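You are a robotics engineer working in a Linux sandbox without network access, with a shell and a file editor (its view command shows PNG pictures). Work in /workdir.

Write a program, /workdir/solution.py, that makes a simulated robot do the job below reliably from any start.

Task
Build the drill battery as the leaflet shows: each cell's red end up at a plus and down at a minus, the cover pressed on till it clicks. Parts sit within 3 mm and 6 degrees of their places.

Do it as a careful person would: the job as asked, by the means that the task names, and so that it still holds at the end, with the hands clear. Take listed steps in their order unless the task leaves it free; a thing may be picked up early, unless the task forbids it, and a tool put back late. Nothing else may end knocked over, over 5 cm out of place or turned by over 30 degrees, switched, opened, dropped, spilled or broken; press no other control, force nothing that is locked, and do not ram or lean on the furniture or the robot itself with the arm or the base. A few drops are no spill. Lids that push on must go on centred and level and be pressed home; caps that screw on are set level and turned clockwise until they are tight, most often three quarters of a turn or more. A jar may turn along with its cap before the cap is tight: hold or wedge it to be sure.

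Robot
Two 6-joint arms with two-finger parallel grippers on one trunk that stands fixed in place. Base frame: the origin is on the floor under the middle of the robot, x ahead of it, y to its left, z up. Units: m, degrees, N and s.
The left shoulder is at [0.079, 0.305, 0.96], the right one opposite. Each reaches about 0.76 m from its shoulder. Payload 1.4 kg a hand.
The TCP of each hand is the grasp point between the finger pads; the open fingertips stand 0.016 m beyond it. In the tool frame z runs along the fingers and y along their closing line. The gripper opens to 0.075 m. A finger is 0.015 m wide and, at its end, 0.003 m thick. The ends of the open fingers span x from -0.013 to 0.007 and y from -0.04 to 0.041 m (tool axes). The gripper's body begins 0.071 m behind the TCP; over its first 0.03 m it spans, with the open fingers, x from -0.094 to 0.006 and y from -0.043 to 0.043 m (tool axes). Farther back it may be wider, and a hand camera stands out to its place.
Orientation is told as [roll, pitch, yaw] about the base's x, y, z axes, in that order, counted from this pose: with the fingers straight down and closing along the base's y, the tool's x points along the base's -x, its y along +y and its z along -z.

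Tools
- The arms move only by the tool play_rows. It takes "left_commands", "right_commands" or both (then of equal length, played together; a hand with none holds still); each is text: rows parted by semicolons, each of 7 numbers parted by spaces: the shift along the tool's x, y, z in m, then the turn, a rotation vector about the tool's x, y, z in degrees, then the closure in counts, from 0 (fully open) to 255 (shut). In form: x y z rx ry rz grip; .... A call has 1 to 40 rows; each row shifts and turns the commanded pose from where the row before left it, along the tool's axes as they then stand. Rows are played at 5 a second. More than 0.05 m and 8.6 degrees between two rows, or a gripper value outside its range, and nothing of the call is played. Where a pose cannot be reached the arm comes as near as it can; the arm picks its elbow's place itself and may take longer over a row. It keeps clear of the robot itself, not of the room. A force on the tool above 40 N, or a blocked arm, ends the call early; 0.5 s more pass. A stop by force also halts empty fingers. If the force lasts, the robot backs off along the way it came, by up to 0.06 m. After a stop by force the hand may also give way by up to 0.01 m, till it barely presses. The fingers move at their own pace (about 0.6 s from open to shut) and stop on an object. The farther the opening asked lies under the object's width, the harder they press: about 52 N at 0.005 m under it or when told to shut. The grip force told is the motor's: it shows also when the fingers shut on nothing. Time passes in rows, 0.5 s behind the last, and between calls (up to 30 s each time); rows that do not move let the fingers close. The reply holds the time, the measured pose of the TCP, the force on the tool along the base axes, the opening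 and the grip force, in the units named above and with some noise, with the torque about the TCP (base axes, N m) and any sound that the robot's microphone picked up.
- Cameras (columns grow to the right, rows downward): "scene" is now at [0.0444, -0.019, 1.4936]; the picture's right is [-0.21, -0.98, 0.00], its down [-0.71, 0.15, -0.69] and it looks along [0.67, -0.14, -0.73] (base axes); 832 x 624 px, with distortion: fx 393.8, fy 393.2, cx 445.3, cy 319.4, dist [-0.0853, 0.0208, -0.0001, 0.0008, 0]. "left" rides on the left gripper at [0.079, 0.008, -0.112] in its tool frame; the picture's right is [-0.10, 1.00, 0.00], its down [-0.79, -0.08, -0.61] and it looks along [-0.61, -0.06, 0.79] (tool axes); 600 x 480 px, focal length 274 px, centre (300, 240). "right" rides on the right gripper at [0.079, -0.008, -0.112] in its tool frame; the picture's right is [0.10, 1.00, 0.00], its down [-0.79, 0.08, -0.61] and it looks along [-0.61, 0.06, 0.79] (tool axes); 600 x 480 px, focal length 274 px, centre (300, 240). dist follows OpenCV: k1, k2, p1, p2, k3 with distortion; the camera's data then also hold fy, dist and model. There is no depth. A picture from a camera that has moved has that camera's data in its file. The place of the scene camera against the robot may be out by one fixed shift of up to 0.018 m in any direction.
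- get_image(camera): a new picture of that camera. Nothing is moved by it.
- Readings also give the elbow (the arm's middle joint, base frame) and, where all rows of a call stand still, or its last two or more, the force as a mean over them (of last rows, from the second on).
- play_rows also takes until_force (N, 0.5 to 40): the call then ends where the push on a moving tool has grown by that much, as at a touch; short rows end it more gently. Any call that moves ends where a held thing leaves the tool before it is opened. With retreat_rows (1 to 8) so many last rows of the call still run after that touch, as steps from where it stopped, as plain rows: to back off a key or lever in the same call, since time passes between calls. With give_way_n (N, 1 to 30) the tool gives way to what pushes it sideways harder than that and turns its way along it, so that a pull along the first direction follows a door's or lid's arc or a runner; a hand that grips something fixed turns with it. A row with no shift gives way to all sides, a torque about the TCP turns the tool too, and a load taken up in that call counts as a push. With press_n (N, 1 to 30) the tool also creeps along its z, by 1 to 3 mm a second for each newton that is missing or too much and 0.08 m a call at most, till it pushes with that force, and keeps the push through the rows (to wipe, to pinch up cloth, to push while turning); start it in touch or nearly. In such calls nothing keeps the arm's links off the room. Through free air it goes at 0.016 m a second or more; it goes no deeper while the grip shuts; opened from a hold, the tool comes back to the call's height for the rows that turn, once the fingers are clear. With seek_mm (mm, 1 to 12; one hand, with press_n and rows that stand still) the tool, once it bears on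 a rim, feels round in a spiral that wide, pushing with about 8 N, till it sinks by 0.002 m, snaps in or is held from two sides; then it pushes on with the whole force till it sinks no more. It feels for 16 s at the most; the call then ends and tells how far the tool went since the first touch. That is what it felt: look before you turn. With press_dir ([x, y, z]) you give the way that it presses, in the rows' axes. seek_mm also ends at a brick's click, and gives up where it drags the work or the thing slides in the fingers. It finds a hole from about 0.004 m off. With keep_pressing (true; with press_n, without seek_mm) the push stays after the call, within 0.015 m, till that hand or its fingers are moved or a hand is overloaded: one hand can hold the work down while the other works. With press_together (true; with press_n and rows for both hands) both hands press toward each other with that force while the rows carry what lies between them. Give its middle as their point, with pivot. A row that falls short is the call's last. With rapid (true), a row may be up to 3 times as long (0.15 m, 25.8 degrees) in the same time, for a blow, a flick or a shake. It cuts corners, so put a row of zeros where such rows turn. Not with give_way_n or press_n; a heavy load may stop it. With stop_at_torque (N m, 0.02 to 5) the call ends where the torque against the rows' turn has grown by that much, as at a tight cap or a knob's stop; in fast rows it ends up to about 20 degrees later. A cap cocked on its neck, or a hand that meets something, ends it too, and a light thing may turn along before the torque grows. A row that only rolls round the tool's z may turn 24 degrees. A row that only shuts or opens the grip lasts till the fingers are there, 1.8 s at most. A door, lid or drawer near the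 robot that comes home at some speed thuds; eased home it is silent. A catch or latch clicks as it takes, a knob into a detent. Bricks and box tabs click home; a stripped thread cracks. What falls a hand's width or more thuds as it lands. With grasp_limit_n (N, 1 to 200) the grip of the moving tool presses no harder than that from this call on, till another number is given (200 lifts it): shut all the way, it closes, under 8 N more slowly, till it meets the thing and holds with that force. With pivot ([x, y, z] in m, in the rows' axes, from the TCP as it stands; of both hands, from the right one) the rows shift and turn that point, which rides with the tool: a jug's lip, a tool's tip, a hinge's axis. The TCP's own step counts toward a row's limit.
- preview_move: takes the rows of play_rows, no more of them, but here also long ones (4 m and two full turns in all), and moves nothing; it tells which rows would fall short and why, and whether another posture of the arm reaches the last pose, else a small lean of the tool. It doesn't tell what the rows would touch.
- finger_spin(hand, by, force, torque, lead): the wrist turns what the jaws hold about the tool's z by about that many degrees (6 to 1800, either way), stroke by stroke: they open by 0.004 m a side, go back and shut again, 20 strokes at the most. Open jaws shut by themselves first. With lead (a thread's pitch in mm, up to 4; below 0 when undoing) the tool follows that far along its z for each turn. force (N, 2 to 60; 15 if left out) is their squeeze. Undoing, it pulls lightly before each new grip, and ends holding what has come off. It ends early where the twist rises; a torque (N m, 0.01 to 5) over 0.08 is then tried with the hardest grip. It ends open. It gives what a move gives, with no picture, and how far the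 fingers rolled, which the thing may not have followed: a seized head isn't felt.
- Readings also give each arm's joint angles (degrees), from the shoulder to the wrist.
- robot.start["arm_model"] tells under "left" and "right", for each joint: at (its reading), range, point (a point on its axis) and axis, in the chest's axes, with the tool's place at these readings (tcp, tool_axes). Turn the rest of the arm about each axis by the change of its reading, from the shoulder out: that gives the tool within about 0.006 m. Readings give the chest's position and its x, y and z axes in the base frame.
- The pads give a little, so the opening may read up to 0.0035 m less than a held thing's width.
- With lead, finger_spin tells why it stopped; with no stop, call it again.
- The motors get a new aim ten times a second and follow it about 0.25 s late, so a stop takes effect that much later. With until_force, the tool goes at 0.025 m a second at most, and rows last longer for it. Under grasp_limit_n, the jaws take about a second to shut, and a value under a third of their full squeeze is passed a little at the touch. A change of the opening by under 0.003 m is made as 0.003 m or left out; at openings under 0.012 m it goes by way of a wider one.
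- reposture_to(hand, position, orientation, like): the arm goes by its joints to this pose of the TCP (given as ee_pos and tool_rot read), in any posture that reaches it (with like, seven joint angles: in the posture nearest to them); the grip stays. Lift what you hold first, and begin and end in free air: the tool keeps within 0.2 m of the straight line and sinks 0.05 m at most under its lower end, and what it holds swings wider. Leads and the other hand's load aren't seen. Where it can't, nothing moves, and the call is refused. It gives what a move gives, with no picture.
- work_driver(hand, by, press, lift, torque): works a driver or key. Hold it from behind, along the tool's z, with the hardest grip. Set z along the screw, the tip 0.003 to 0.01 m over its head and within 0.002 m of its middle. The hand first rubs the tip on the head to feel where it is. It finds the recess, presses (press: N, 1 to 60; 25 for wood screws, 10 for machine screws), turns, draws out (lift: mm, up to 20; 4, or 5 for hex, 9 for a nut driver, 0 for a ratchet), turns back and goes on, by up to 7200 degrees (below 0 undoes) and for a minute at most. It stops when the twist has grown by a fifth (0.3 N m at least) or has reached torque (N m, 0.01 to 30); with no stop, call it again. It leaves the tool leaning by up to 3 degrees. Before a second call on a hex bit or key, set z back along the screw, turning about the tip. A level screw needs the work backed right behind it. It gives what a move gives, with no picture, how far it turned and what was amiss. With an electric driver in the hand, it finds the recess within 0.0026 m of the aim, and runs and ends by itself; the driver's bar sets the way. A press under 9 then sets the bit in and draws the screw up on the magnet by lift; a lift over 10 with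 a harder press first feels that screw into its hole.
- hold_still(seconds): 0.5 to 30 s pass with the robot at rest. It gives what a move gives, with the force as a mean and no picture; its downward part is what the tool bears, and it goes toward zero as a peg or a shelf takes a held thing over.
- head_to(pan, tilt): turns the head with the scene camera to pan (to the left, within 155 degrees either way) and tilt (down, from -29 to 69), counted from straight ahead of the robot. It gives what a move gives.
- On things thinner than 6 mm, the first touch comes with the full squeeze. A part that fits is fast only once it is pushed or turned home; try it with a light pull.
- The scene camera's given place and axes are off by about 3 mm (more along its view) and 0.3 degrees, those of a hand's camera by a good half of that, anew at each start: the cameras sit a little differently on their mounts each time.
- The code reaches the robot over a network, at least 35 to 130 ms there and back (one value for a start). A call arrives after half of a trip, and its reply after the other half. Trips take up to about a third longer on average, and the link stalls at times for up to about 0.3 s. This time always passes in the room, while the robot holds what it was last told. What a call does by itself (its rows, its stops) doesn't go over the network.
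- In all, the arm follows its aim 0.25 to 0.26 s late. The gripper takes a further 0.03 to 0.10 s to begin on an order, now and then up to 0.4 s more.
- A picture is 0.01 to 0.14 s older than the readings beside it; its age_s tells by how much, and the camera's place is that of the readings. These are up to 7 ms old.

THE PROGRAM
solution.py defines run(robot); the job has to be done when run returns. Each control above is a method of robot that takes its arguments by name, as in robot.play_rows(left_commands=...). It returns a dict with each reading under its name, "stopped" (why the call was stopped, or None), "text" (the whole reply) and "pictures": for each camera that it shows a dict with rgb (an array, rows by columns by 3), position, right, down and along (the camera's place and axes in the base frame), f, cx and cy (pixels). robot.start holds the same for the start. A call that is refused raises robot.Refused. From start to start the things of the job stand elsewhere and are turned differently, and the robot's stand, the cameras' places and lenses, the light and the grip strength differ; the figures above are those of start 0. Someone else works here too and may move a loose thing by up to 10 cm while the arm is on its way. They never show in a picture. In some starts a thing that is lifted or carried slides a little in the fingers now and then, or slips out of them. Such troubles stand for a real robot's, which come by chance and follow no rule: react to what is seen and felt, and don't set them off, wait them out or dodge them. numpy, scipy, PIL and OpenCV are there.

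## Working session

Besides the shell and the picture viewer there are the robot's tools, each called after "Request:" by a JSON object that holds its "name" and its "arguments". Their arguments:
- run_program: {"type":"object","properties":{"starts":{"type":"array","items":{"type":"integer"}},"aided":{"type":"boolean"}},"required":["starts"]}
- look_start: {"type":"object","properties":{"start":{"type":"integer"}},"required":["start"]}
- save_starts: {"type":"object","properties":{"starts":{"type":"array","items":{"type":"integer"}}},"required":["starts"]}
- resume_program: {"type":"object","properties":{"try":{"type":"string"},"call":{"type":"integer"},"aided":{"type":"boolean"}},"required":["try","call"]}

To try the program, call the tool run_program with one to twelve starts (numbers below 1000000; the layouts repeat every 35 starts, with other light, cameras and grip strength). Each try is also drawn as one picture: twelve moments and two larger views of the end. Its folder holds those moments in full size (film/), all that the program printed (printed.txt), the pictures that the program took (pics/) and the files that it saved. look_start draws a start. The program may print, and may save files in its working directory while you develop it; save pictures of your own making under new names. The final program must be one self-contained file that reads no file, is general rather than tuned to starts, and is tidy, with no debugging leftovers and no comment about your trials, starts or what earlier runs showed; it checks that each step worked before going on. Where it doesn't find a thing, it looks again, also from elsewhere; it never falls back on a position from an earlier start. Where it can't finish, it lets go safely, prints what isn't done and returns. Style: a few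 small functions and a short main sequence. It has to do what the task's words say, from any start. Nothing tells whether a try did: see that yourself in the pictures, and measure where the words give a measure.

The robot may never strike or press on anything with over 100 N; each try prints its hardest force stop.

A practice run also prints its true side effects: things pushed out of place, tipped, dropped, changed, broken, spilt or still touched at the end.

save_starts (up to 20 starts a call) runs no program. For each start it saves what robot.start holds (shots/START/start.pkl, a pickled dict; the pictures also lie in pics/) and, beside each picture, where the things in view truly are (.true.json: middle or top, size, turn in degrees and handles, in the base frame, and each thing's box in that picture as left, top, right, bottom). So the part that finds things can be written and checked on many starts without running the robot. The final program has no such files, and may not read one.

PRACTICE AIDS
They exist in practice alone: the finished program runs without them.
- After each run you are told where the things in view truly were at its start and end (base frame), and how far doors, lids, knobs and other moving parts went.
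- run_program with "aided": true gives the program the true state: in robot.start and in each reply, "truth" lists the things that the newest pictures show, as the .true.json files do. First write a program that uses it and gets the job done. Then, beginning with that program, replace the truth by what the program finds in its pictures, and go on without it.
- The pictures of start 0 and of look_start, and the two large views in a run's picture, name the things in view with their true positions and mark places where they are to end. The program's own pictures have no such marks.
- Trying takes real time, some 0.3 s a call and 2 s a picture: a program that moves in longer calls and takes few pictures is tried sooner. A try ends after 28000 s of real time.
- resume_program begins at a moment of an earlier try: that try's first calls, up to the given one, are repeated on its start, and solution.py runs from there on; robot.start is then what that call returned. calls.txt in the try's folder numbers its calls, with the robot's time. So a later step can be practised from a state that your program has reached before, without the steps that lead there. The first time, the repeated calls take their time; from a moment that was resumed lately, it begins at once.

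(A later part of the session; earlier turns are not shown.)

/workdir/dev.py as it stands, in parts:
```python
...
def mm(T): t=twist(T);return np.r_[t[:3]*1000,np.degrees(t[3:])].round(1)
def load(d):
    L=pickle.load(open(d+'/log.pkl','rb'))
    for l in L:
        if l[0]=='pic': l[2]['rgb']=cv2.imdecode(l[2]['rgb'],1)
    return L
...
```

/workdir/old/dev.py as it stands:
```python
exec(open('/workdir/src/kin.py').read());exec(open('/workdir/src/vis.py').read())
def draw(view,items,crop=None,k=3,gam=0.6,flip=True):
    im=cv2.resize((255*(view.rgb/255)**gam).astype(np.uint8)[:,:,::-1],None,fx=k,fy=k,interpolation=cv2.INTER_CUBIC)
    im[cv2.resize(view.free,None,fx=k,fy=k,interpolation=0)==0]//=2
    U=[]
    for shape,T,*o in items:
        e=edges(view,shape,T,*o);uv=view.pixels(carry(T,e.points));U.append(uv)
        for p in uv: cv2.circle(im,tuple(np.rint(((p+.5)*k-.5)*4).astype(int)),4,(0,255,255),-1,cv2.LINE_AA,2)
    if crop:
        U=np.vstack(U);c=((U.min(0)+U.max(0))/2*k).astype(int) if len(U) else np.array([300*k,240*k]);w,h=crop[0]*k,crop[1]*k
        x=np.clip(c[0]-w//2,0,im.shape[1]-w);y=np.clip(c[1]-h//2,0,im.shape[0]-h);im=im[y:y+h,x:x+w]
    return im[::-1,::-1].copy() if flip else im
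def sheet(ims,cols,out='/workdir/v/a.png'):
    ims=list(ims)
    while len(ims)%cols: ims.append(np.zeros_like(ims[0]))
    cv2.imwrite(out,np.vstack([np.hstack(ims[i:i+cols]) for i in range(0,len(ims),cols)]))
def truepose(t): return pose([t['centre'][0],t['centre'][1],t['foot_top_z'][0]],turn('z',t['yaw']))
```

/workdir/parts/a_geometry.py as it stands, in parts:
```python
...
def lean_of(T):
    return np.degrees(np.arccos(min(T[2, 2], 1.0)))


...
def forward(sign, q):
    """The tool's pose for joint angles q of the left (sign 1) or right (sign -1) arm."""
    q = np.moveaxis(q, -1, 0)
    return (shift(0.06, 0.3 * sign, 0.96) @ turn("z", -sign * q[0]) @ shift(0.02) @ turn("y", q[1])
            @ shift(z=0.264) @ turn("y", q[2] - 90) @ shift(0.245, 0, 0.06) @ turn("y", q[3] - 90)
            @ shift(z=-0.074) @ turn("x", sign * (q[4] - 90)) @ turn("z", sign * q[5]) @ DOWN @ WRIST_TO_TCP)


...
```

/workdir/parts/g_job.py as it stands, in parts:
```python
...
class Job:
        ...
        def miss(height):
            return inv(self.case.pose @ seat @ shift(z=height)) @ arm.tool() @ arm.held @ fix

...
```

```bash
cd /workdir && cat > t24.py <<'EOF'
from dev import *
import re
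np.set_printoptions(precision=1,suppress=True,linewidth=220,formatter={'float':lambda x:'%5.1f'%x})
for r in sys.argv[1:]:
    L=pickle.load(open(r+'/log.pkl','rb'))
    seen=set();pw={'left':np.zeros(6),'right':np.zeros(6)}
    for i,l in enumerate(L):
        if l[0]=='settle': miss=l[3]
        if l[0]=='held': kind=l[1]['kind']
        if l[0]=='play': q=l[2]
        if l[0]=='follow':
            fol=l;before=pw[l[1]].copy();pw[l[1]]=np.where(l[5]!=0,l[5],pw[l[1]])
        if l[0]=='gate' and l[1]==3 and 'cell' in kind:
            key=tuple(l[3][:2,3].round(3));first=key not in seen;seen.add(key)
            if not first: continue
            a=l[2];s=1 if a['side']=='left' else -1
            T=forward(s,a['q']);want=fol[4]-fol[3]
            rev=''.join('.' if w==0 else 'R' if w*b<0 else '=' for w,b in zip(fol[5],before))
            print(r[5:].ljust(12),l[-1],a['side'][0],'OK ' if l[4][2,3]<0.022 else 'BLK',miss[:3],'tilt %2.0f'%(180-lean_of(T)),rev,want,'q',a['q'][1:5],'end',mm(l[4])[:3])
EOF
python t24.py runs/014_* runs/016_start{0,1,4,6,7,9,11} | cut -c1-175
```

```text
014_start18  40 l OK  [  0.1  -0.4   0.4] tilt  8 .===R= [  0.0   1.5   1.4  -2.9   0.1   0.1] q [ 32.0 101.9  40.5  95.3] end [ -0.4   0.7  17.4]
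014_start18  62 l OK  [  0.2  -0.1  -0.1] tilt 12 .==R.. [  0.0   0.8   2.1  -3.6   0.1  -0.0] q [ 32.9 101.5  33.5  91.1] end [ -0.8  -0.4  16.4]
014_start18  85 l OK  [  0.6  -0.1  -0.5] tilt 12 .==R== [  0.0   1.0   1.4  -2.9  -2.8 -11.6] q [ 37.7  92.7  37.8  91.4] end [ -1.4   0.4  15.5]
014_start18  104 l OK  [ -0.2  -0.4   0.1] tilt 12 R===R= [ -0.5   1.0   1.6  -2.9  -1.0   0.2] q [ 42.7  84.4  40.6  90.7] end [ -1.3  -0.4  16.0]
014_start18  126 r OK  [  0.8   0.3   0.4] tilt 28 =====R [ -0.2   1.6   0.6  -1.7  -0.2  -0.2] q [ 50.2  70.4  46.1  65.2] end [ -0.8  -1.6  18.2]
014_start18  147 r OK  [ -0.3   1.0  -0.5] tilt 29 ====.R [ -0.1   1.3   1.0  -2.6   0.1   1.0] q [ 35.3  97.4  23.8  72.0] end [ -0.1  -1.4  17.6]
014_start18  170 r OK  [  0.1   0.6  -1.1] tilt 24 ====RR [ -0.2   1.1   0.7  -2.1   0.1   2.4] q [ 39.0  90.1  32.6  74.9] end [ -1.1  -1.9  16.5]
014_start2   47 r OK  [  0.1  -0.3   0.5] tilt 14 .===R. [ -0.1   1.4   1.2  -2.5  -0.2  -0.1] q [ 44.9  81.0  50.1 103.4] end [ -0.6  -0.7  15.5]
014_start2   76 r OK  [  0.7   0.9  -1.5] tilt 15 ====R= [ -0.4   0.9   0.7  -2.6  -0.4   5.3] q [ 45.7  78.9  53.3  75.0] end [  2.2  -0.6  15.8]
014_start2   102 r OK  [  0.8   0.3  -0.2] tilt 15 .===RR [  0.1   1.3   0.8  -2.7   0.6   4.0] q [ 45.3  79.3  51.3  75.2] end [  1.2  -0.7  18.1]
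014_start2   128 l BLK [ -0.2   0.5  -0.1] tilt 26 .====R [ -0.0   0.6   2.0  -2.8  -0.3  -0.5] q [ 53.7  63.4  42.4  73.7] end [  3.3  -1.0  25.1]
014_start5   25 l OK  [  0.5  -0.0  -0.6] tilt 11 .===RR [  0.0   1.0   1.1  -2.1  -1.5  -7.0] q [ 45.0  79.1  45.6  92.4] end [ -0.0   0.1  16.3]
014_start5   48 l OK  [ -1.4  -0.5  -0.6] tilt 15 ====== [  0.1   1.5   0.3  -2.0   1.4   5.1] q [ 46.4  76.9  42.7  84.6] end [  0.3  -0.3  16.2]
014_start5   73 l OK  [  1.2   1.1   0.1] tilt 15 ====RR [  0.3   0.9   1.5  -2.4   1.1   2.9] q [ 52.0  66.5  47.9  84.3] end [  0.5   0.2  18.8]
014_start5   103 l OK  [  1.3   0.9  -0.7] tilt 21 .===RR [ -0.1   0.8   1.2  -2.4   1.4   6.9] q [ 52.3  66.1  42.5  81.6] end [  1.5  -0.5  17.5]
014_start5   129 r OK  [ -0.2  -0.1   0.0] tilt  5 .===.R [  0.0   1.2   1.2  -2.0  -0.1  -1.7] q [ 44.0  81.7  54.3  84.5] end [  0.5   0.4  17.0]
014_start5   154 r OK  [ -1.2  -0.9  -0.0] tilt 26 .==RR= [  0.1   1.4   1.5  -3.3  -1.3  -4.0] q [ 30.8 106.6  16.9  86.3] end [  0.9  -0.1  17.9]
014_start5   180 r OK  [ -0.3  -0.7   0.1] tilt 20 R===RR [  0.2   2.0   0.1  -2.0   1.2   4.4] q [ 33.6 101.0  27.2  80.4] end [ -0.4   1.3  15.1]
014_start5   205 r OK  [ -0.5  -1.3   0.1] tilt 20 R===RR [  0.2   1.5   1.2  -2.9   0.6   2.1] q [ 31.7 104.0  24.9  83.8] end [  0.8   0.8  16.8]
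014_start5   227 r OK  [ -1.0  -0.7  -0.3] tilt 21 ====== [  0.2   1.4   1.2  -3.0   0.7   2.4] q [ 30.1 106.4  24.0  83.4] end [  0.8   1.6  16.9]
014_start5   256 l OK  [  1.0   0.4  -0.1] tilt 47 R==R.= [  0.1   1.5   1.1  -2.8   0.1  -0.4] q [ 39.9 100.0  -2.2 112.5] end [ -0.5   1.0  16.5]
014_start8   43 r OK  [ -0.1   0.0   0.5] tilt 13 .===RR [  0.0   1.4   1.1  -2.7  -0.2  -1.6] q [ 42.0  84.3  44.7  99.9] end [  0.2   0.6  17.0]
014_start8   63 r OK  [  0.2   0.4  -0.3] tilt 12 .===RR [  0.1   0.8   1.7  -2.3   0.1  -2.1] q [ 47.9  75.2  58.3  78.6] end [ -1.5  -0.3  15.9]
014_start8   82 r OK  [  0.3  -0.9  -0.8] tilt  8 .===.R [ -0.0   0.1   2.5  -3.8  -0.1  -2.3] q [ 45.1  80.2  55.6  98.4] end [  0.2   0.7  13.4]
014_start8   102 r OK  [  0.3  -0.3   0.3] tilt 25 .===RR [ -0.0   1.8   0.4  -1.7  -0.1   0.2] q [ 42.0  86.5  46.9 114.3] end [  1.1   1.2  17.1]
014_start8   123 r OK  [  0.8   0.7  -0.2] tilt 12 ====RR [ -0.4   0.4   2.3  -2.9  -0.7  -2.8] q [ 44.9  77.9  56.8  78.4] end [ -0.7  -0.2  17.2]
014_start8   144 r OK  [ -0.4   0.1   0.1] tilt 35 ==.=.R [  0.2   2.4  -0.1  -1.6  -0.0  -1.2] q [ 25.4 119.3   3.1  75.7] end [ -1.9   0.0  16.5]
014_start8   167 r OK  [  0.1   0.1   0.2] tilt 26 ====.R [ -0.2   1.7   1.1  -2.9  -0.0   1.3] q [ 30.9 105.7  25.0  72.0] end [ -0.8  -0.9  15.7]
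014_start8   189 l OK  [ -0.4   0.4  -0.1] tilt 37 .====. [  0.1   0.7   1.7  -2.6   0.2   0.0] q [ 66.1  48.0  31.4 103.4] end [ -1.0   1.2  16.1]
014_start8   216 r OK  [ -0.9  -0.6  -0.4] tilt 34 .===== [ -0.0   2.1   0.1  -2.4  -0.6  -3.1] q [ 27.3 115.5  13.2 114.6] end [ -0.7   0.1  15.0]
016_start0   44 r OK  [  0.2  -0.7   0.0] tilt 21 ====== [  0.2   0.7   1.8  -2.6   0.5   0.4] q [ 53.0  65.4  55.9  69.8] end [  0.3   1.0  17.3]
016_start0   69 r OK  [ -0.4  -0.1   0.8] tilt 22 .R==RR [ -0.0   0.9   2.1  -2.6  -0.8  -3.4] q [ 53.2  65.9  48.8  71.9] end [  0.1   1.3  14.8]
016_start0   91 r OK  [ -0.6   0.1  -0.6] tilt 24 .===.R [ -0.0   0.6   1.7  -2.7  -0.1   0.8] q [ 56.1  60.8  49.4  69.5] end [ -0.4   1.5  15.0]
016_start0   113 r BLK [  0.4  -0.3  -0.7] tilt 31 .===RR [ -0.0   0.8   1.3  -2.6   1.0   3.5] q [ 50.3  71.8  31.6  73.4] end [  2.7   0.1  24.9]
016_start0   142 r OK  [ -0.1  -0.6  -1.0] tilt 28 .===RR [ -0.0   0.2   2.3  -2.9  -0.6  -1.5] q [ 54.4  65.5  34.9  77.1] end [  0.3   1.4  15.3]
016_start0   169 l BLK [  0.4   0.3  -0.5] tilt 47 R=R=RR [ -0.2   1.0   0.6  -1.2  -0.3   1.3] q [ 60.5  57.6  23.4 119.3] end [  3.2  -1.2  25.0]
016_start0   252 r BLK [ -0.2  -0.2  -1.2] tilt 33 ====RR [  0.2   1.1   0.7  -2.0   1.2   2.4] q [ 41.0  90.9  14.7  87.0] end [  0.8   1.8  25.1]
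016_start0   326 l BLK [ -0.0   0.2   0.8] tilt 39 R=RRRR [  0.2   1.3   1.2  -2.7   1.7   3.8] q [ 57.8  58.9  28.9  71.6] end [  0.7  -0.7  25.0]
016_start0   409 l OK  [ -0.1  -1.2   0.4] tilt 38 .===RR [  0.0   1.7   0.1  -1.7   1.4   3.7] q [ 53.4  69.7  20.3  80.2] end [ -1.3   0.4  15.3]
016_start0   440 l BLK [  0.3  -0.2  -1.3] tilt 44 .===RR [ -0.1   1.0   0.4  -1.2  -0.7  -1.8] q [ 50.8  75.5  14.9  66.7] end [  0.6   0.6  23.7]
016_start1   52 r OK  [  1.2   0.2   0.4] tilt 13 ====RR [ -0.2   1.1   1.5  -1.8  -0.5  -5.1] q [ 48.0  73.2  54.0  78.2] end [ -0.4   0.8  16.8]
016_start1   78 r OK  [  0.3   0.2   0.7] tilt 17 ==R==R [  0.4   2.1  -0.3  -0.8   0.5  -1.9] q [ 47.8  73.7  45.0  79.5] end [ -1.3   1.4  18.9]
016_start1   105 r BLK [  0.3  -0.2   0.5] tilt 18 .===RR [ -0.1   0.9   1.8  -1.8  -2.0  -9.8] q [ 51.8  64.3  49.0  78.9] end [  5.1  -2.9  25.4]
016_start1   142 r OK  [  0.3   0.1   0.2] tilt 28 .===RR [ -0.1   1.0   1.6  -2.2  -0.8  -2.9] q [ 48.6  74.3  33.5  73.8] end [ -0.3   1.0  15.3]
016_start1   166 r BLK [  0.1   0.1  -0.9] tilt 29 ===RR= [  0.3   0.2   2.3  -3.0   0.6  -0.4] q [ 51.4  66.9  34.2  81.0] end [  7.1  -1.6  25.9]
016_start1   265 l BLK [  0.5  -0.3   0.6] tilt 27 .===R= [  0.1   0.9   1.7  -2.6   0.2  -0.1] q [ 56.5  57.5  44.4 105.8] end [  2.7  -1.2  26.0]
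016_start1   306 l OK  [  0.4   0.2   0.3] tilt 23 ====RR [ -0.1   1.0   1.5  -2.3  -1.1  -2.4] q [ 54.3  63.3  39.7  85.3] end [ -0.5   2.1  16.1]
016_start1   334 l BLK [  0.5   0.8   0.7] tilt 25 =====R [ -0.3   0.7   2.5  -3.5  -0.5   1.9] q [ 50.7  68.7  36.7  83.5] end [  3.8   2.2  24.4]
016_start1   406 l OK  [ -1.0  -0.6   0.0] tilt 23 ====.R [ -0.4   0.8   1.9  -3.2  -0.0   3.0] q [ 49.8  71.0  36.9  82.6] end [ -1.1   1.5  18.3]
016_start1   432 l BLK [ -0.4  -0.1   0.4] tilt 48 ===RRR [ -0.3   2.2   0.2  -1.9  -1.5  -1.8] q [ 36.3 104.0  -1.9  63.2] end [  2.1   2.4  24.7]
016_start4   47 r BLK [ -1.4  -0.1   0.4] tilt 13 .===.= [ -0.0   1.5   0.8  -2.4   0.1   0.8] q [ 46.0  76.2  44.8  89.9] end [  2.0   1.5  27.1]
016_start4   73 r OK  [  0.1  -0.7   0.1] tilt 13 .===RR [  0.0   1.1   1.2  -2.0   0.6   2.9] q [ 52.5  67.1  49.5  96.9] end [ -0.8  -0.4  15.5]
016_start4   91 r OK  [ -0.8  -0.1   0.2] tilt 18 .====. [ -0.1   1.2   1.0  -2.3  -0.1  -0.1] q [ 52.8  66.6  44.5  98.6] end [ -0.8   0.6  16.6]
016_start4   115 r OK  [  0.4  -0.2  -0.3] tilt 23 .===RR [  0.1   0.6   1.9  -2.4   0.8   2.9] q [ 54.1  66.2  38.9 100.5] end [ -0.6  -0.3  13.0]
016_start4   137 r OK  [ -0.7  -0.1  -0.8] tilt 28 ====RR [  0.2   0.8   1.2  -2.0   0.9   0.8] q [ 57.3  58.8  43.0 109.6] end [ -1.2   1.0  18.8]
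016_start4   164 l OK  [  0.0   0.4  -0.3] tilt 27 .===RR [  0.1   0.9   1.3  -2.1  -0.2  -1.3] q [ 52.2  69.5  34.8  76.6] end [ -0.0  -1.3  15.2]
016_start4   189 l BLK [  0.4   0.0  -0.5] tilt 31 ==R=.R [  0.1   1.7  -0.6  -0.3   0.0  -1.1] q [ 50.1  71.9  26.7  89.2] end [  4.9  -1.0  26.7]
016_start4   219 l BLK [ -0.2  -0.2  -1.1] tilt 32 .==R.R [  0.1   0.4   1.9  -2.8   0.1  -0.8] q [ 54.2  65.4  28.8  88.0] end [ -0.3   0.4  25.1]
016_start4   275 r OK  [  0.7  -0.3   0.2] tilt 28 =====R [  0.3   1.6   0.6  -1.8   0.3  -1.4] q [ 44.9  84.3  22.9  86.6] end [ -0.5   0.7  18.0]
016_start4   314 r OK  [  0.2   0.8   0.5] tilt 24 ====RR [  0.1   1.5   0.6  -1.9   1.0   1.8] q [ 57.0  61.0  40.8  79.2] end [ -0.1   1.8  14.7]
016_start6   56 l OK  [ -1.3   0.3  -0.2] tilt 19 ====RR [  0.3   1.8  -0.1  -1.4   1.8   5.3] q [ 44.8  78.2  38.2  89.1] end [ -0.2  -0.9  16.9]
016_start6   86 l OK  [  0.4  -0.3  -1.1] tilt 20 RR==RR [ -0.1   1.1   0.3  -1.4   0.2   2.2] q [ 49.7  69.0  44.0  79.8] end [  1.2   0.8  20.6]
016_start6   111 l OK  [  0.1  -0.3  -0.3] tilt 24 =R===R [  0.4   1.0   1.0  -1.7   0.7  -1.7] q [ 50.2  67.5  41.7  77.3] end [  0.9  -0.9  22.0]
016_start6   130 l OK  [ -0.9   0.1  -0.2] tilt 29 R===R. [  0.3   0.4   2.4  -3.4   0.5   0.0] q [ 53.2  65.6  37.4  72.2] end [ -0.2  -0.2  14.8]
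016_start6   160 r OK  [  0.4  -0.2   1.1] tilt 21 =R==R. [  0.1   0.6   2.8  -3.6   0.4   0.1] q [ 54.5  63.5  52.0  71.8] end [  2.0   0.7  14.7]
016_start6   191 r OK  [ -0.7   0.2  -1.0] tilt 25 ====.R [  0.3   0.9   0.9  -2.0   0.0  -2.5] q [ 48.5  76.4  30.2  89.3] end [  0.1   1.9  16.3]
016_start6   214 r OK  [ -0.3   0.1  -0.7] tilt 20 ====== [  0.3   0.8   1.3  -2.3   1.4   2.4] q [ 50.6  70.7  40.0  83.2] end [  0.6   1.7  17.1]
016_start6   237 r OK  [ -0.3  -0.0  -0.3] tilt 20 ====RR [  0.1   1.1   1.1  -2.1  -0.2  -1.5] q [ 48.2  76.1  36.3  87.3] end [ -0.5   1.6  15.3]
016_start6   266 r OK  [ -0.5  -0.1  -0.4] tilt 25 ====RR [  0.2   1.5   0.4  -2.0   1.5   4.4] q [ 43.7  85.1  29.7  77.9] end [ -0.7   2.0  14.2]
016_start6   295 l OK  [  0.9   0.1  -0.9] tilt 30 ===R== [  0.1   0.7   1.4  -2.0   0.2  -0.2] q [ 49.3  71.9  28.4  89.4] end [  0.3  -1.0  19.5]
016_start7   53 r OK  [ -0.6   0.5   0.4] tilt  6 R==RRR [ -0.2   0.6   2.4  -3.7  -1.6  -5.9] q [ 51.7  68.4  53.7  91.0] end [ -1.2   0.6  17.5]
016_start7   73 l OK  [ -0.3   0.5  -0.1] tilt 13 R===== [ -0.1   1.2   1.0  -2.3  -0.3  -0.1] q [ 42.9  83.7  42.5  97.5] end [ -0.2   0.6  16.2]
016_start7   91 l OK  [  0.4  -0.5   0.2] tilt 14 .===.= [ -0.0   1.0   1.6  -2.6   0.0   0.2] q [ 46.5  77.2  45.2  97.9] end [ -0.6   0.1  17.1]
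016_start7   109 l OK  [  0.7  -0.2   0.4] tilt 18 R===R. [  0.1   1.1   1.5  -2.5   0.2   0.1] q [ 47.9  75.2  41.2  99.7] end [  0.4   0.3  16.2]
016_start7   129 l OK  [  0.3   0.0   0.4] tilt 18 =====R [ -0.2   1.3   0.9  -2.0  -0.8  -0.7] q [ 51.8  68.6  42.1  94.3] end [ -1.0   0.3  15.2]
016_start7   153 r OK  [ -0.5   0.4   0.3] tilt 27 ====RR [ -0.3   0.6   2.6  -3.3  -0.8  -2.6] q [ 45.6  80.6  54.5  63.5] end [ -2.4   1.7  15.5]
016_start7   175 r OK  [  0.8  -0.9   0.4] tilt 13 .===RR [  0.0   0.9   1.9  -2.9   2.2   9.1] q [ 45.9  79.8  41.3  90.7] end [ -1.0  -0.7  16.1]
016_start7   197 r OK  [  0.6   0.3   0.0] tilt 18 .===RR [ -0.1   1.1   1.4  -2.3  -1.7  -5.7] q [ 46.3  80.1  35.6  86.4] end [ -1.2   1.5  15.9]
016_start7   222 r OK  [  1.0   0.3  -0.1] tilt 18 .R==RR [ -0.0  -0.2   3.7  -4.3   1.8   6.6] q [ 50.5  72.0  39.6  91.2] end [ -2.1  -0.0  14.0]
016_start7   241 l BLK [  0.0   0.6   0.3] tilt 50 .===== [  0.1   2.2   0.5  -2.7   0.1   0.3] q [ 36.9 109.2 -15.8  95.6] end [  1.0   0.0  22.9]
016_start9   43 r OK  [ -0.3   0.1   0.3] tilt 15 .===RR [ -0.0   1.4   0.8  -1.8   1.8   7.2] q [ 51.1  69.3  45.1  91.7] end [ -0.1  -0.8  16.0]
016_start9   70 l OK  [  0.2  -0.0   0.4] tilt 19 .===RR [ -0.0   1.4   1.0  -1.9   0.4   2.1] q [ 46.8  75.1  40.3  96.6] end [ -0.8  -0.0  16.4]
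016_start9   88 l OK  [  0.4   0.1   0.1] tilt 18 .===.. [  0.1   0.8   1.7  -2.5   0.1  -0.0] q [ 53.2  63.8  46.3  95.8] end [ -1.5   0.8  14.1]
016_start9   109 l OK  [  0.4   0.3   0.5] tilt 23 .====. [ -0.0   0.7   2.2  -3.1  -0.2   0.1] q [ 52.9  64.5  40.4  97.9] end [ -0.1   0.0  18.4]
016_start9   135 l OK  [  0.3   0.1  -0.4] tilt 29 ..==.R [ -0.1   0.1   2.9  -3.5  -0.1   0.9] q [ 52.1  67.6  31.9  93.7] end [ -1.4  -0.4  15.6]
016_start9   161 l BLK [ -0.3   0.5  -0.3] tilt 32 ====RR [ -0.1   0.5   2.5  -3.2  -1.5  -4.6] q [ 38.9  89.5  25.4  70.7] end [  2.5   2.6  24.4]
016_start9   284 r OK  [  0.5   0.4   0.2] tilt 20 .====R [  0.0   1.1   1.4  -2.4   0.5   1.3] q [ 47.2  77.3  36.0  91.5] end [ -0.4  -0.0  16.5]
016_start9   306 r OK  [  0.1  -0.1  -1.1] tilt 20 .====R [ -0.1   0.9   0.8  -1.7  -1.6  -5.0] q [ 52.0  68.8  39.3  89.5] end [ -0.4  -0.3  17.3]
016_start9   327 r BLK [ -0.1  -0.5   0.2] tilt 20 =====. [  0.1   0.5   2.4  -3.1   0.2  -0.0] q [ 56.3  57.9  45.4  90.2] end [  1.7  -0.6  25.8]
016_start9   370 r BLK [  0.5   0.1  -1.1] tilt 26 .===RR [ -0.1   0.6   1.3  -1.8  -0.6  -1.3] q [ 57.0  59.1  38.5  82.5] end [  1.1  -0.2  24.2]
016_start11  53 r BLK [ -0.5  -0.3   0.3] tilt 40 ===R=R [  0.1   1.5   0.3  -1.7   0.2  -0.3] q [ 57.1  63.3  19.3  89.8] end [ -1.6  -0.2  25.0]
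016_start11  114 l BLK [  0.8  -0.0  -0.0] tilt 35 .===.= [  0.0   1.4   0.3  -1.2  -0.1  -0.2] q [ 55.9  63.7  26.1  98.5] end [  1.7  -0.7  25.7]
016_start11  158 l OK  [ -0.4  -0.3  -1.1] tilt 29 RR==RR [ -0.7   0.5   1.3  -2.6  -3.0  -5.6] q [ 56.9  60.1  37.9 104.9] end [ -0.3  -0.2  19.4]
016_start11  179 l BLK [  0.2   0.9   0.5] tilt 26 .===.. [  0.1   1.0   1.7  -2.7  -0.0  -0.0] q [ 54.7  62.1  41.0 103.1] end [  1.6  -0.0  25.6]
016_start11  216 l OK  [ -0.3  -0.2  -0.7] tilt 18 .===.R [  0.1   0.7   1.4  -2.2  -0.1  -1.4] q [ 54.7  62.3  45.8  95.8] end [ -1.1   1.1  16.9]
016_start11  241 l BLK [  0.4   0.2   0.7] tilt 40 .===.R [  0.1   1.2   1.4  -2.7  -0.1  -0.5] q [ 55.4  66.7  20.4  74.1] end [ -0.3  -0.2  24.4]
016_start11  293 r OK  [ -0.9   0.2   0.5] tilt 36 =====R [ -0.2   1.4   0.8  -2.1  -0.7  -0.5] q [ 57.8  59.8  26.8  90.2] end [ -2.6  -1.7  16.4]
016_start11  315 r BLK [ -0.1   0.2   0.3] tilt 37 .====. [ -0.1   1.3   1.0  -2.3  -0.2  -0.1] q [ 53.1  69.4  21.0  81.4] end [  0.3  -1.0  23.5]
016_start11  351 r OK  [ -0.2   0.5   0.1] tilt 32 R===RR [ -0.3   1.1   1.3  -1.9  -2.3  -6.0] q [ 54.5  65.3  31.7  75.9] end [ -1.2   0.2  17.7]
016_start11  380 r BLK [  0.3   1.0  -0.4] tilt 43 .==R.R [  0.1   1.3   1.1  -2.5  -0.1  -1.4] q [ 41.8  93.7   2.1  84.3] end [  1.5  -0.1  24.6]
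```

```bash
cd /workdir && for k in 0 1 4 7 9 11 13 10 17 18; do awk -v k=$k '/== take/{kind=$0; sub(/.*== take /,"",kind); n=0; t=kind; sub(/.*tilt /,"",t); sub(/ .*/,"",t); sub(/ cost.*/,"",kind); sub(/cell with its red end/,"",kind)} /BLOCKED/{ if (kind !~ /board|cover/ && n++<2) {s=$0; sub(/.*BLOCKED/,"",s); print k, kind, t, n, s}}' runs/016_start$k/notes.txt; done | cut -c1-120
```

```text
0  up right 30 1  [ 1.6 -1.  25.8 -0.1 -0.6  0.3] [-0.7 -0.   0.5  0.   0.   0. ]
0  up left 45 1  [ 3.7 -0.7 25.8 -0.3 -0.8 -0.1] [ 0.4 -0.  -0.2  0.   0.   0. ]
0  up left 45 2  [-2.5  0.5 25.7  0.4 -0.4 -0.3] [-1.4  0.1  0.7  0.   0.   0. ]
0  down right 35 1  [-0.7 -0.2 25.8  0.2 -0.2  0.3] [-0.8 -0.   0.6  0.   0.   0. ]
0  down right 35 2  [ 0.  -0.2 25.8  0.2 -0.4 -0.5] [-0.4 -0.   0.3  0.   0.   0. ]
0  up left 35 1  [-3.2 -1.9 25.8 -0.7 -0.2 -0.3] [-0.5  0.   0.3  0.   0.   0. ]
0  up left 35 2  [-0.5  0.3 25.8 -0.1 -0.4  0.2] [-0.1  0.   0.   0.   0.   0. ]
0  up left 40 1  [-1.8  0.4 25.8  0.3 -0.1  0.1] [-1.2  0.1  0.6  0.   0.   0. ]
0  up left 40 2  [ 0.1  0.4 25.8  0.1 -0.3  0.2] [-0.1  0.   0.1  0.   0.   0. ]
1  down right 15 1  [ 5.5 -3.4 25.8 -1.  -0.9  0.1] [ 0.4  0.  -0.5  0.   0.   0. ]
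1  down right 25 1  [ 9.2 -2.6 25.8  0.1 -1.4  0.2] [ 1.4  0.1 -1.3  0.   0.   0. ]
1  down right 25 2  [ 5.2 -1.9 25.8  0.2 -0.9 -0.3] [ 1.3  0.1 -1.2  0.   0.   0. ]
1  up left 25 1  [ 3.4 -1.6 25.8 -0.4 -0.3 -0.3] [ 0.9 -0.  -0.9  0.   0.   0. ]
1  up left 25 2  [ 2.4 -1.9 25.8  0.2 -0.8 -0.2] [ 0.7 -0.  -0.6  0.   0.   0. ]
1  up left 20 1  [ 3.9 -0.8 25.8  0.  -0.6 -0. ] [ 0.2 -0.  -0.2  0.   0.   0. ]
1  up left 20 2  [ 2.9 -0.  25.8  0.1 -0.7 -0.2] [ 0. -0. -0.  0.  0.  0.]
1  up left 45 1  [ 4.1  0.2 25.9  0.2 -1.   0. ] [ 1.7 -0.1 -0.8  0.   0.   0. ]
1  up left 45 2  [ 1.9 -1.7 25.8  0.1 -1.  -0.4] [ 1.6 -0.1 -0.8  0.   0.   0. ]
4  down right 15 1  [ 3.5  0.5 25.8  0.  -0.7  0.1] [ 1.6  0.1 -2.   0.   0.   0. ]
4  down left 30 1  [ 6.5  1.1 25.8  0.  -1.7  0. ] [ 1.4 -0.1 -1.1  0.   0.   0. ]
4  up left 30 1  [-1.6  0.2 25.8 -0.3  0.4  0.4] [-0.8  0.1  0.6  0.   0.   0. ]
4  up left 30 2  [-0.1 -0.1 25.8 -0.5 -0.1  0.4] [-0.4  0.   0.3  0.   0.   0. ]
7  up left 50 1  [-2.3  0.3 25.4 -0.2 -0.   0.1] [-2.6  0.2  1.   0.   0.   0. ]
7  up left 50 2  [ 8.3 -0.5 26.1 -0.3 -1.6  0. ] [-0.8  0.1  0.3  0.   0.   0. ]
9  up left 25 1  [ 3.2  3.5 25.8 -0.   0.1  0.7] [-0.4  0.   0.3  0.   0.   0. ]
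9  up left 25 2  [ 5.7  4.4 25.8  0.4 -0.9 -0.1] [-0.3  0.   0.2  0.   0.   0. ]
9  down right 20 1  [ 2.3 -0.3 25.8 -0.  -0.2 -0.1] [ 0.7  0.  -0.7  0.   0.   0. ]
9  up right 25 1  [ 0.4 -0.2 25.8 -0.2 -0.3 -0.2] [-0.7 -0.   0.6  0.   0.   0. ]
11  down right 40 1  [-0.8 -1.4 25.8 -0.1 -0.1 -0.5] [ 1.3  0.1 -0.7  0.   0.   0. ]
11  down right 40 2  [ 5.7 -1.  25.8  0.  -0.5  0.1] [ 3.1  0.2 -1.8  0.   0.   0. ]
11  up left 35 1  [ 2.5 -0.4 25.8 -0.1 -0.7  0.1] [ 0.7 -0.1 -0.5  0.   0.   0. ]
11  up left 25 1  [ 2.1 -0.  25.8 -0.5 -0.2  0.1] [ 0.5 -0.  -0.5  0.   0.   0. ]
11  down left 20 1  [ 4.8  0.2 42.4  0.  -1.   0.3] [0. 0. 0. 0. 0. 0.]
11  up left 40 1  [ 0.1  0.3 25.8 -0.3  0.   0.2] [-0.5  0.   0.3  0.   0.   0. ]
11  up left 40 2  [ 6.4  1.4 25.8  0.2 -1.1 -0.4] [ 1.2 -0.1 -0.7  0.   0.   0. ]
11  up right 35 1  [-1.4 -0.7 25.8 -0.2  0.  -0.1] [-1.5 -0.1  1.   0.   0.   0. ]
11  up right 40 1  [ 1.2  0.2 25.8  0.2 -0.2 -0.4] [ 0.  0. -0.  0.  0.  0.]
11  up right 40 2  [-0.4  0.2 25.8  0.2 -0.3 -0.2] [-0.9 -0.   0.4  0.   0.   0. ]
13  up left 10 1  [ 6.1  5.8 55.3  1.2 -1.3  0.1] [0. 0. 0. 0. 0. 0.]
13  down right 30 1  [ 1.  -0.2 25.8  0.1 -0.  -0.4] [ 0.2  0.  -0.1  0.   0.   0. ]
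13  down right 30 2  [-0.5 -0.1 25.8 -0.1  0.2 -0.1] [-0.7 -0.   0.6  0.   0.   0. ]
13  up left 45 1  [ 5.   1.1 25.9  0.4 -1.1 -0.2] [ 1.3 -0.1 -0.7  0.   0.   0. ]
10  down left 20 1  [ 3.4  1.8 25.8  0.4 -0.3  0.2] [ 1.2 -0.1 -1.4  0.   0.   0. ]
10  up left 20 1  [ 9.4  4.3 25.8  1.  -1.   0.1] [ 1.4 -0.1 -1.5  0.   0.   0. ]
10  up left 20 2  [ 3.4  1.2 25.8  0.3 -0.2  0.6] [ 1.3 -0.1 -1.3  0.   0.   0. ]
10  down left 30 1  [ 2.1  0.9 25.8  0.1 -0.2  0.1] [ 0.7 -0.  -0.5  0.   0.   0. ]
10  up right 35 1  [ 0.2  0.3 25.8  0.3 -0.2 -0.2] [-0.7 -0.   0.4  0.   0.   0. ]
10  up right 35 2  [ 0.9  0.5 25.8  0.1 -0.2  0.2] [-0.6 -0.   0.4  0.   0.   0. ]
10  up left 35 1  [ 4.4  0.1 25.8  0.1 -0.6 -0. ] [ 1.1 -0.1 -0.7  0.   0.   0. ]
17  down left 45 1  [11.   3.8 46.9  0.6 -2.4 -0.2] [0. 0. 0. 0. 0. 0.]
17  down left 45 2  [10.9  3.5 47.3  0.5 -2.4  0.1] [0. 0. 0. 0. 0. 0.]
17  down left 35 1  [13.3 -0.5 47.1 -0.1 -2.9  0.3] [0. 0. 0. 0. 0. 0.]
17  down left 35 2  [12.1 -1.3 47.4 -0.4 -3.1 -0. ] [0. 0. 0. 0. 0. 0.]
17  down left 35 1  [ 4.   4.1 47.2  0.8 -1.3  0.1] [0. 0. 0. 0. 0. 0.]
17  down left 35 2  [ 7.3  3.  47.2  0.9 -1.8 -0.3] [0. 0. 0. 0. 0. 0.]
18  down left 10 1  [ 3.4  1.8 25.8 -0.2  0.2  0.4] [ 0.5 -0.  -0.7  0.   0.   0. ]
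18  down left 10 2  [ 3.7  4.3 25.8  0.7  0.3  0.2] [ 0.3 -0.  -0.4  0.   0.   0. ]
18  up left 15 1  [ 4.4 -0.5 25.8  0.2 -0.9  0.3] [ 0.7 -0.1 -0.9  0.   0.   0. ]
```

```bash
cd /workdir && cat > t25.py <<'EOF'
from dev import *
np.set_printoptions(precision=2,suppress=True,linewidth=220)
R=[[] for _ in range(6)]
for r in sys.argv[1:]:
    L=pickle.load(open(r+'/log.pkl','rb'))
    pw={'left':np.zeros(6),'right':np.zeros(6)};lastpic=-5;prev=None
    for l in L:
        if l[0]=='pic': lastpic=l[-1]
        if l[0]=='play': q=l[2]
        if l[0]=='follow':
            before=pw[l[1]].copy();pw[l[1]]=np.where(l[5]!=0,l[5],pw[l[1]])
            want=l[4]-l[3];got=q-l[3]
            if lastpic==l[-1]-1 or np.abs(want).max()>6: continue
            for j in range(6):
                if l[5][j]: R[j].append((abs(want[j]),got[j]*np.sign(want[j]),l[5][j]*before[j],l[5][j]))
for j in range(6):
    A=np.array(R[j]);print('J',j+1)
    for lo,hi in((0.1,0.25),(0.25,0.47),(0.47,0.6),(0.6,1),(1,6)):
        for sg in (1,-1):
            B=A[(A[:,0]>=lo)&(A[:,0]<hi)&(A[:,3]==sg)]
            if len(B)>5: print('  want %.2f dir %2d n %3d'%(B[:,0].mean(),sg,len(B)),'got pct',np.percentile(B[:,1],[5,20,35,50,65,80,95]),'stuck %.2f'%np.mean(B[:,1]<0.07))
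EOF
python t25.py runs/014_* runs/016_start{0,1,4,6,7,11,13}
```

```text
J 1
  want 0.16 dir  1 n  18 got pct [0.03 0.08 0.09 0.13 0.17 0.21 0.25] stuck 0.17
  want 0.15 dir -1 n  12 got pct [0.01 0.05 0.07 0.09 0.11 0.16 0.21] stuck 0.33
  want 0.31 dir  1 n   6 got pct [0.15 0.15 0.19 0.24 0.28 0.3  0.34] stuck 0.00
J 2
  want 0.30 dir -1 n   6 got pct [-0.09 -0.   -0.    0.    0.01  0.03  0.36] stuck 0.83
  want 0.55 dir  1 n   8 got pct [0.15 0.29 0.32 0.41 0.57 0.67 0.7 ] stuck 0.00
  want 0.55 dir -1 n  56 got pct [-0.1   0.01  0.05  0.08  0.11  0.19  0.4 ] stuck 0.45
  want 0.79 dir  1 n  16 got pct [-0.01  0.29  0.33  0.51  0.8   0.97  1.15] stuck 0.06
  want 0.77 dir -1 n  29 got pct [-0.03  0.03  0.06  0.08  0.21  0.44  0.7 ] stuck 0.41
  want 1.35 dir  1 n  27 got pct [0.12 0.31 0.51 0.81 1.08 1.29 1.62] stuck 0.00
J 3
  want 0.83 dir  1 n  12 got pct [0.3  0.47 0.5  0.63 0.72 0.88 1.05] stuck 0.00
  want 0.70 dir -1 n   8 got pct [0.07 0.11 0.25 0.62 1.12 1.37 1.5 ] stuck 0.25
  want 1.79 dir  1 n  28 got pct [0.53 0.73 0.9  1.34 1.56 2.01 2.45] stuck 0.00
  want 1.58 dir -1 n  10 got pct [0.3  0.71 0.88 1.02 1.15 1.41 2.53] stuck 0.10
J 4
  want 0.22 dir  1 n  17 got pct [-0.03  0.    0.12  0.2   0.24  0.31  0.99] stuck 0.29
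  want 0.35 dir  1 n  49 got pct [-0.22 -0.05  0.06  0.15  0.33  0.47  0.77] stuck 0.37
  want 0.36 dir -1 n  38 got pct [-0.19  0.1   0.21  0.32  0.46  0.58  0.88] stuck 0.18
  want 0.53 dir  1 n  25 got pct [0.03 0.26 0.59 0.76 0.92 1.09 1.43] stuck 0.08
  want 0.54 dir -1 n  23 got pct [-0.33 -0.05  0.18  0.27  0.59  0.68  1.15] stuck 0.26
  want 0.71 dir  1 n  20 got pct [0.04 0.22 0.46 0.63 0.76 1.01 1.26] stuck 0.15
  want 0.79 dir -1 n  19 got pct [-0.1   0.08  0.45  0.58  0.76  1.    1.24] stuck 0.21
  want 2.00 dir  1 n  22 got pct [0.37 1.05 1.26 1.56 1.81 2.51 3.53] stuck 0.00
  want 2.47 dir -1 n  44 got pct [0.3  1.22 1.68 1.98 2.41 2.96 3.39] stuck 0.00
J 5
  want 0.19 dir  1 n  19 got pct [0.01 0.07 0.1  0.14 0.26 0.36 0.53] stuck 0.21
  want 0.19 dir -1 n  25 got pct [-0.07 -0.03  0.1   0.13  0.27  0.32  0.47] stuck 0.32
  want 0.36 dir  1 n  40 got pct [0.05 0.19 0.32 0.37 0.5  0.59 0.76] stuck 0.12
  want 0.36 dir -1 n  37 got pct [0.   0.1  0.18 0.24 0.29 0.37 0.43] stuck 0.11
  want 0.54 dir  1 n  20 got pct [0.   0.31 0.37 0.49 0.54 0.67 0.78] stuck 0.10
  want 0.54 dir -1 n  10 got pct [0.32 0.47 0.5  0.51 0.62 0.82 0.97] stuck 0.00
  want 0.81 dir  1 n  40 got pct [0.12 0.45 0.62 0.71 0.89 0.96 1.14] stuck 0.03
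  want 0.83 dir -1 n  25 got pct [0.23 0.41 0.64 0.73 0.79 0.9  0.99] stuck 0.00
  want 1.40 dir  1 n  29 got pct [0.62 0.94 1.05 1.13 1.24 1.4  2.03] stuck 0.00
  want 1.43 dir -1 n  20 got pct [0.49 0.82 0.89 1.13 1.43 1.68 1.86] stuck 0.00
J 6
  want 0.19 dir  1 n  30 got pct [-0.    0.06  0.17  0.23  0.35  0.44  0.57] stuck 0.23
  want 0.17 dir -1 n  37 got pct [-0.04  0.03  0.06  0.11  0.24  0.29  0.43] stuck 0.38
  want 0.36 dir  1 n  44 got pct [0.01 0.17 0.23 0.36 0.46 0.5  0.63] stuck 0.16
  want 0.34 dir -1 n  41 got pct [0.13 0.21 0.28 0.34 0.4  0.45 0.54] stuck 0.02
  want 0.55 dir  1 n   9 got pct [0.24 0.28 0.34 0.47 0.5  0.54 0.55] stuck 0.00
  want 0.53 dir -1 n  16 got pct [0.28 0.33 0.48 0.55 0.63 0.67 0.71] stuck 0.00
  want 0.75 dir  1 n  24 got pct [0.28 0.55 0.67 0.73 0.83 0.88 1.07] stuck 0.00
  want 0.77 dir -1 n  25 got pct [0.61 0.7  0.75 0.8  0.83 0.88 0.97] stuck 0.00
  want 2.72 dir  1 n  85 got pct [1.12 1.51 1.87 2.27 3.02 3.9  5.56] stuck 0.00
  want 2.62 dir -1 n  48 got pct [1.16 1.29 1.68 2.41 2.95 3.28 5.39] stuck 0.00
```

```bash
cd /workdir && for k in 0 1 4 6 7 9 11 13 3 10 17 18; do echo "== $k"; grep -n -B2 -A2 "left the tool" runs/016_start$k/notes.txt | grep -v "SETBACK the .* arm stopped" | cut -c1-150 | head -14; done; grep -h TEXT runs/016_*/notes.txt | sed 's/^\[[0-9 ]*\]//; s/[0-9.]\+/N/g' | sort | uniq -c | sort -rn | cut -c1-220 | head -20
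```

```text
== 0
== 1
== 4
== 6
== 7
== 9
== 11
== 13
== 3
114-[101 153] grasp [-1.7  0.8 -1.4 -0.  -0.3 -0.1]
115-[102 154] width 0.0211
116:[103 156] TEXT stopped in row 6 (right hand): the held thing left the tool; the commanded pose is now the measured one ['stopped in row 6 (right h
118-[104 157] travel right arch 0 gap 0.080 [-50.  -5. 103.  72.  90.   0.]
119-[107 162] chart case 0.8 [ 549.3 -118.7  743.     0.     0.    46.1]
== 10
428-[348 435] grasp [ 0.1 -0.1 -0.7  0.   0.2 -0. ]
429-[349 437] width 0.0211
430:[350 439] TEXT stopped in row 5 (right hand): the held thing left the tool; the commanded pose is now the measured one ['stopped in row 5 (right h
432-[351 440] travel right arch 0 gap 0.088 [-50.  -5. 103.  72.  90.   0.]
433-[354 447] chart case 0.81 [509.8  45.7 743.    0.    0.  -90. ]
--
595-[515 638] held end up 0.77 0.42 [-0.1 -0.5  0.8 -0.1 -0.   0. ]
596-[515 638] travel left arch 3 gap 0.027 [ 27.  35.  90.  21.  82. -15.]
597:[516 641] TEXT stopped in row 7 (left hand): the held thing left the tool; the commanded pose is now the measured one ['stopped in row 7 (left han
599-[517 642] travel left arch 0 gap 0.070 [-50.  -5. 103.  72.  90.   0.]
600-[520 648] chart case 0.82 [513.   48.3 743.   -0.   -0.  -90. ]
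== 17
37-[33 86] grasp [ 1.3  0.8  0.3 -0.1  0.3 -0. ]
38-[34 87] width 0.021
39:[35 90] TEXT stopped in row 6 (left hand): the held thing left the tool; the commanded pose is now the measured one ['stopped in row 6 (left hand):
41-[36 91] travel left arch 0 gap 0.078 [-50.  -5. 103.  72.  90.   0.]
42-[39 97] chart case 0.86 [535.3 101.5 743.    0.    0.  -45.2]
== 18
      9  TEXT None ['heard: snap']
      2  TEXT stopped in row N (right hand): the held thing left the tool; the commanded pose is now the measured one ['stopped in row N (right hand): the held thing left the tool; the commanded pose is now the measured 
      2  TEXT stopped in row N (left hand): the held thing left the tool; the commanded pose is now the measured one ['stopped in row N (left hand): the held thing left the tool; the commanded pose is now the measured on
```

```bash
cd /workdir && grep -n "== take link" -A42 runs/016_start18/notes.txt | cut -c1-150 | tail -60
```

```text
562:[465 665] == take link board left cost 1.0 Grip(point=(-25, 0, 36), heading=270, width=0.021, opening=0.044) tilt 0 [261.1 263.8 740.    0.    0. 
563-[465 665] travel left arch 0 gap 0.029 [ 13.   6. 130.  47.  90.  13.]
564-[467 668] sight  board 0.87 0.51 [-0.4  0.3  0.1  0.3 -0.5 -1.1]
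565-[469 670] sight  board 0.88 0.48 [-0.2 -1.3  0.4 -0.2  0.1 -0.1]
566-[470 672] reach [ 0.2  0.   0.7 -0.1 -0.  -0.1]
567-[470 672] grasp [ 0.2  0.   0.7 -0.1 -0.  -0.1]
568-[471 673] width 0.0211
569-[473 674] held  board 0.86 0.54 [-0.1  0.7  0.1 -0.  -0.   0.2]
570-[473 674] travel left arch 0 gap 0.030 [37. 45. 64. 74. 91. 50.]
571-[475 680] held  board 0.84 0.57 [ 0.  -0.1 -0.1  0.3 -0.  -0.1]
572-[475 680] sight case 0.81 0.55 [ 2.  -0.2  0.5  0.2  0.   0. ]
573-[476 682] gate 1 [-0.7 -1.9 23.6 -0.6  0.2  0.1] [-0.4, -0.6, 3.1]
574-[477 682] held  board 0.82 0.56 [ 0.  0. -0. -0.  0. -0.]
575-[477 682] sight case 0.77 0.58 [-1.2 -0.7 -0.3 -0.2  0.2  0.1]
576-[477 682] aim [ 0.  -1.2 23.6 -0.4  0.1 -0.1]
577-[478 684] gate 2 [-0.9 -0.6 13.1 -0.2  0.3  0.2] [0.3, 0.1, 2.7]
578-[479 684] held  board 0.82 0.55 [-0.   0.   0.   0.1 -0.  -0. ]
579-[479 684] sight case 0.75 0.58 [-0.3  0.4  0.4 -0.   0.1 -0.1]
580-[479 684] aim [-1.2 -1.  12.8 -0.2  0.2  0.1]
581-[481 685] held  board 0.81 0.55 [ 0.  0.  0. -0.  0.  0.]
582-[481 685] sight case 0.73 0.57 [ 1.3  0.5  0.2  0.  -0.2 -0.1]
583-[481 685] aim [-0.7 -0.7 12.4 -0.1  0.1  0.2]
584-[482 687] gate 3 [-0.2 -0.9  0.2 -0.2  0.3 -0.1] [1.1, -1.3, 4.8]
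585-[485 690] sight case 0.86 0.54 [-0.1  0.6 -0.3  0.1  0.3 -0.1]
586-[485 690] inspect  board [0.86 0.24 0.58]
587-[485 690] == take cover right cost 0.6 Grip(point=(-25, 0, 52), heading=270, width=0.032, opening=0.054) tilt 10 [276.3 -99.7 740.    0.    0.  11
588-[485 690] travel left arch 0 gap 0.012 [-50.  -5. 103.  72.  90.   0.]
589-[486 698] travel right arch 0 gap 0.043 [ 40.   7. 124.  37.  92.  17.]
590-[488 705] sight cover 0.74 0.86 [-0.7 -2.7  0.3 -0.1  0.1 -1.4]
591-[490 706] sight cover 0.74 0.84 [-0.2  0.5 -0.5  0.  -0.  -0.1]
592-[491 708] reach [ 0.1  0.3 -0.1 -0.   0.3  0.3]
593-[491 708] grasp [ 0.1  0.3 -0.1 -0.   0.3  0.3]
594-[492 710] width 0.0314
595-[494 711] held cover 0.76 0.68 [0.5 1.  0.6 0.2 0.  0. ]
596-[494 711] travel right arch 0 gap 0.037 [46. 39. 66. 65. 94. 30.]
597-[496 716] held cover 0.73 0.79 [ 0.  0.  0.  0.  0. -0.]
598-[496 716] sight case 0.81 0.26 [-0.4 -5.2  0.  -4.4  0.   0.3]
599-[496 716] SETBACK the case is not where it was
600-[497 718] travel right arch 0 gap 0.033 [-50.  -5. 103.  72.  90.   0.]
601-[500 726] chart case 0.83 [368.9  36.  743.    0.    0.  104.3]
602-[500 726] survey 0 [('case', [369.0, 36.0]), ('eaflet', [534.0, -39.0]), ('mat', [413.0, -27.0])]
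603-[500 726] travel right arch 0 gap 0.034 [46. 38. 66. 65. 94. 31.]
604-[502 739] held cover 0.74 0.77 [ 0.  -0.  -0.   0.  -0.  -0.1]
```

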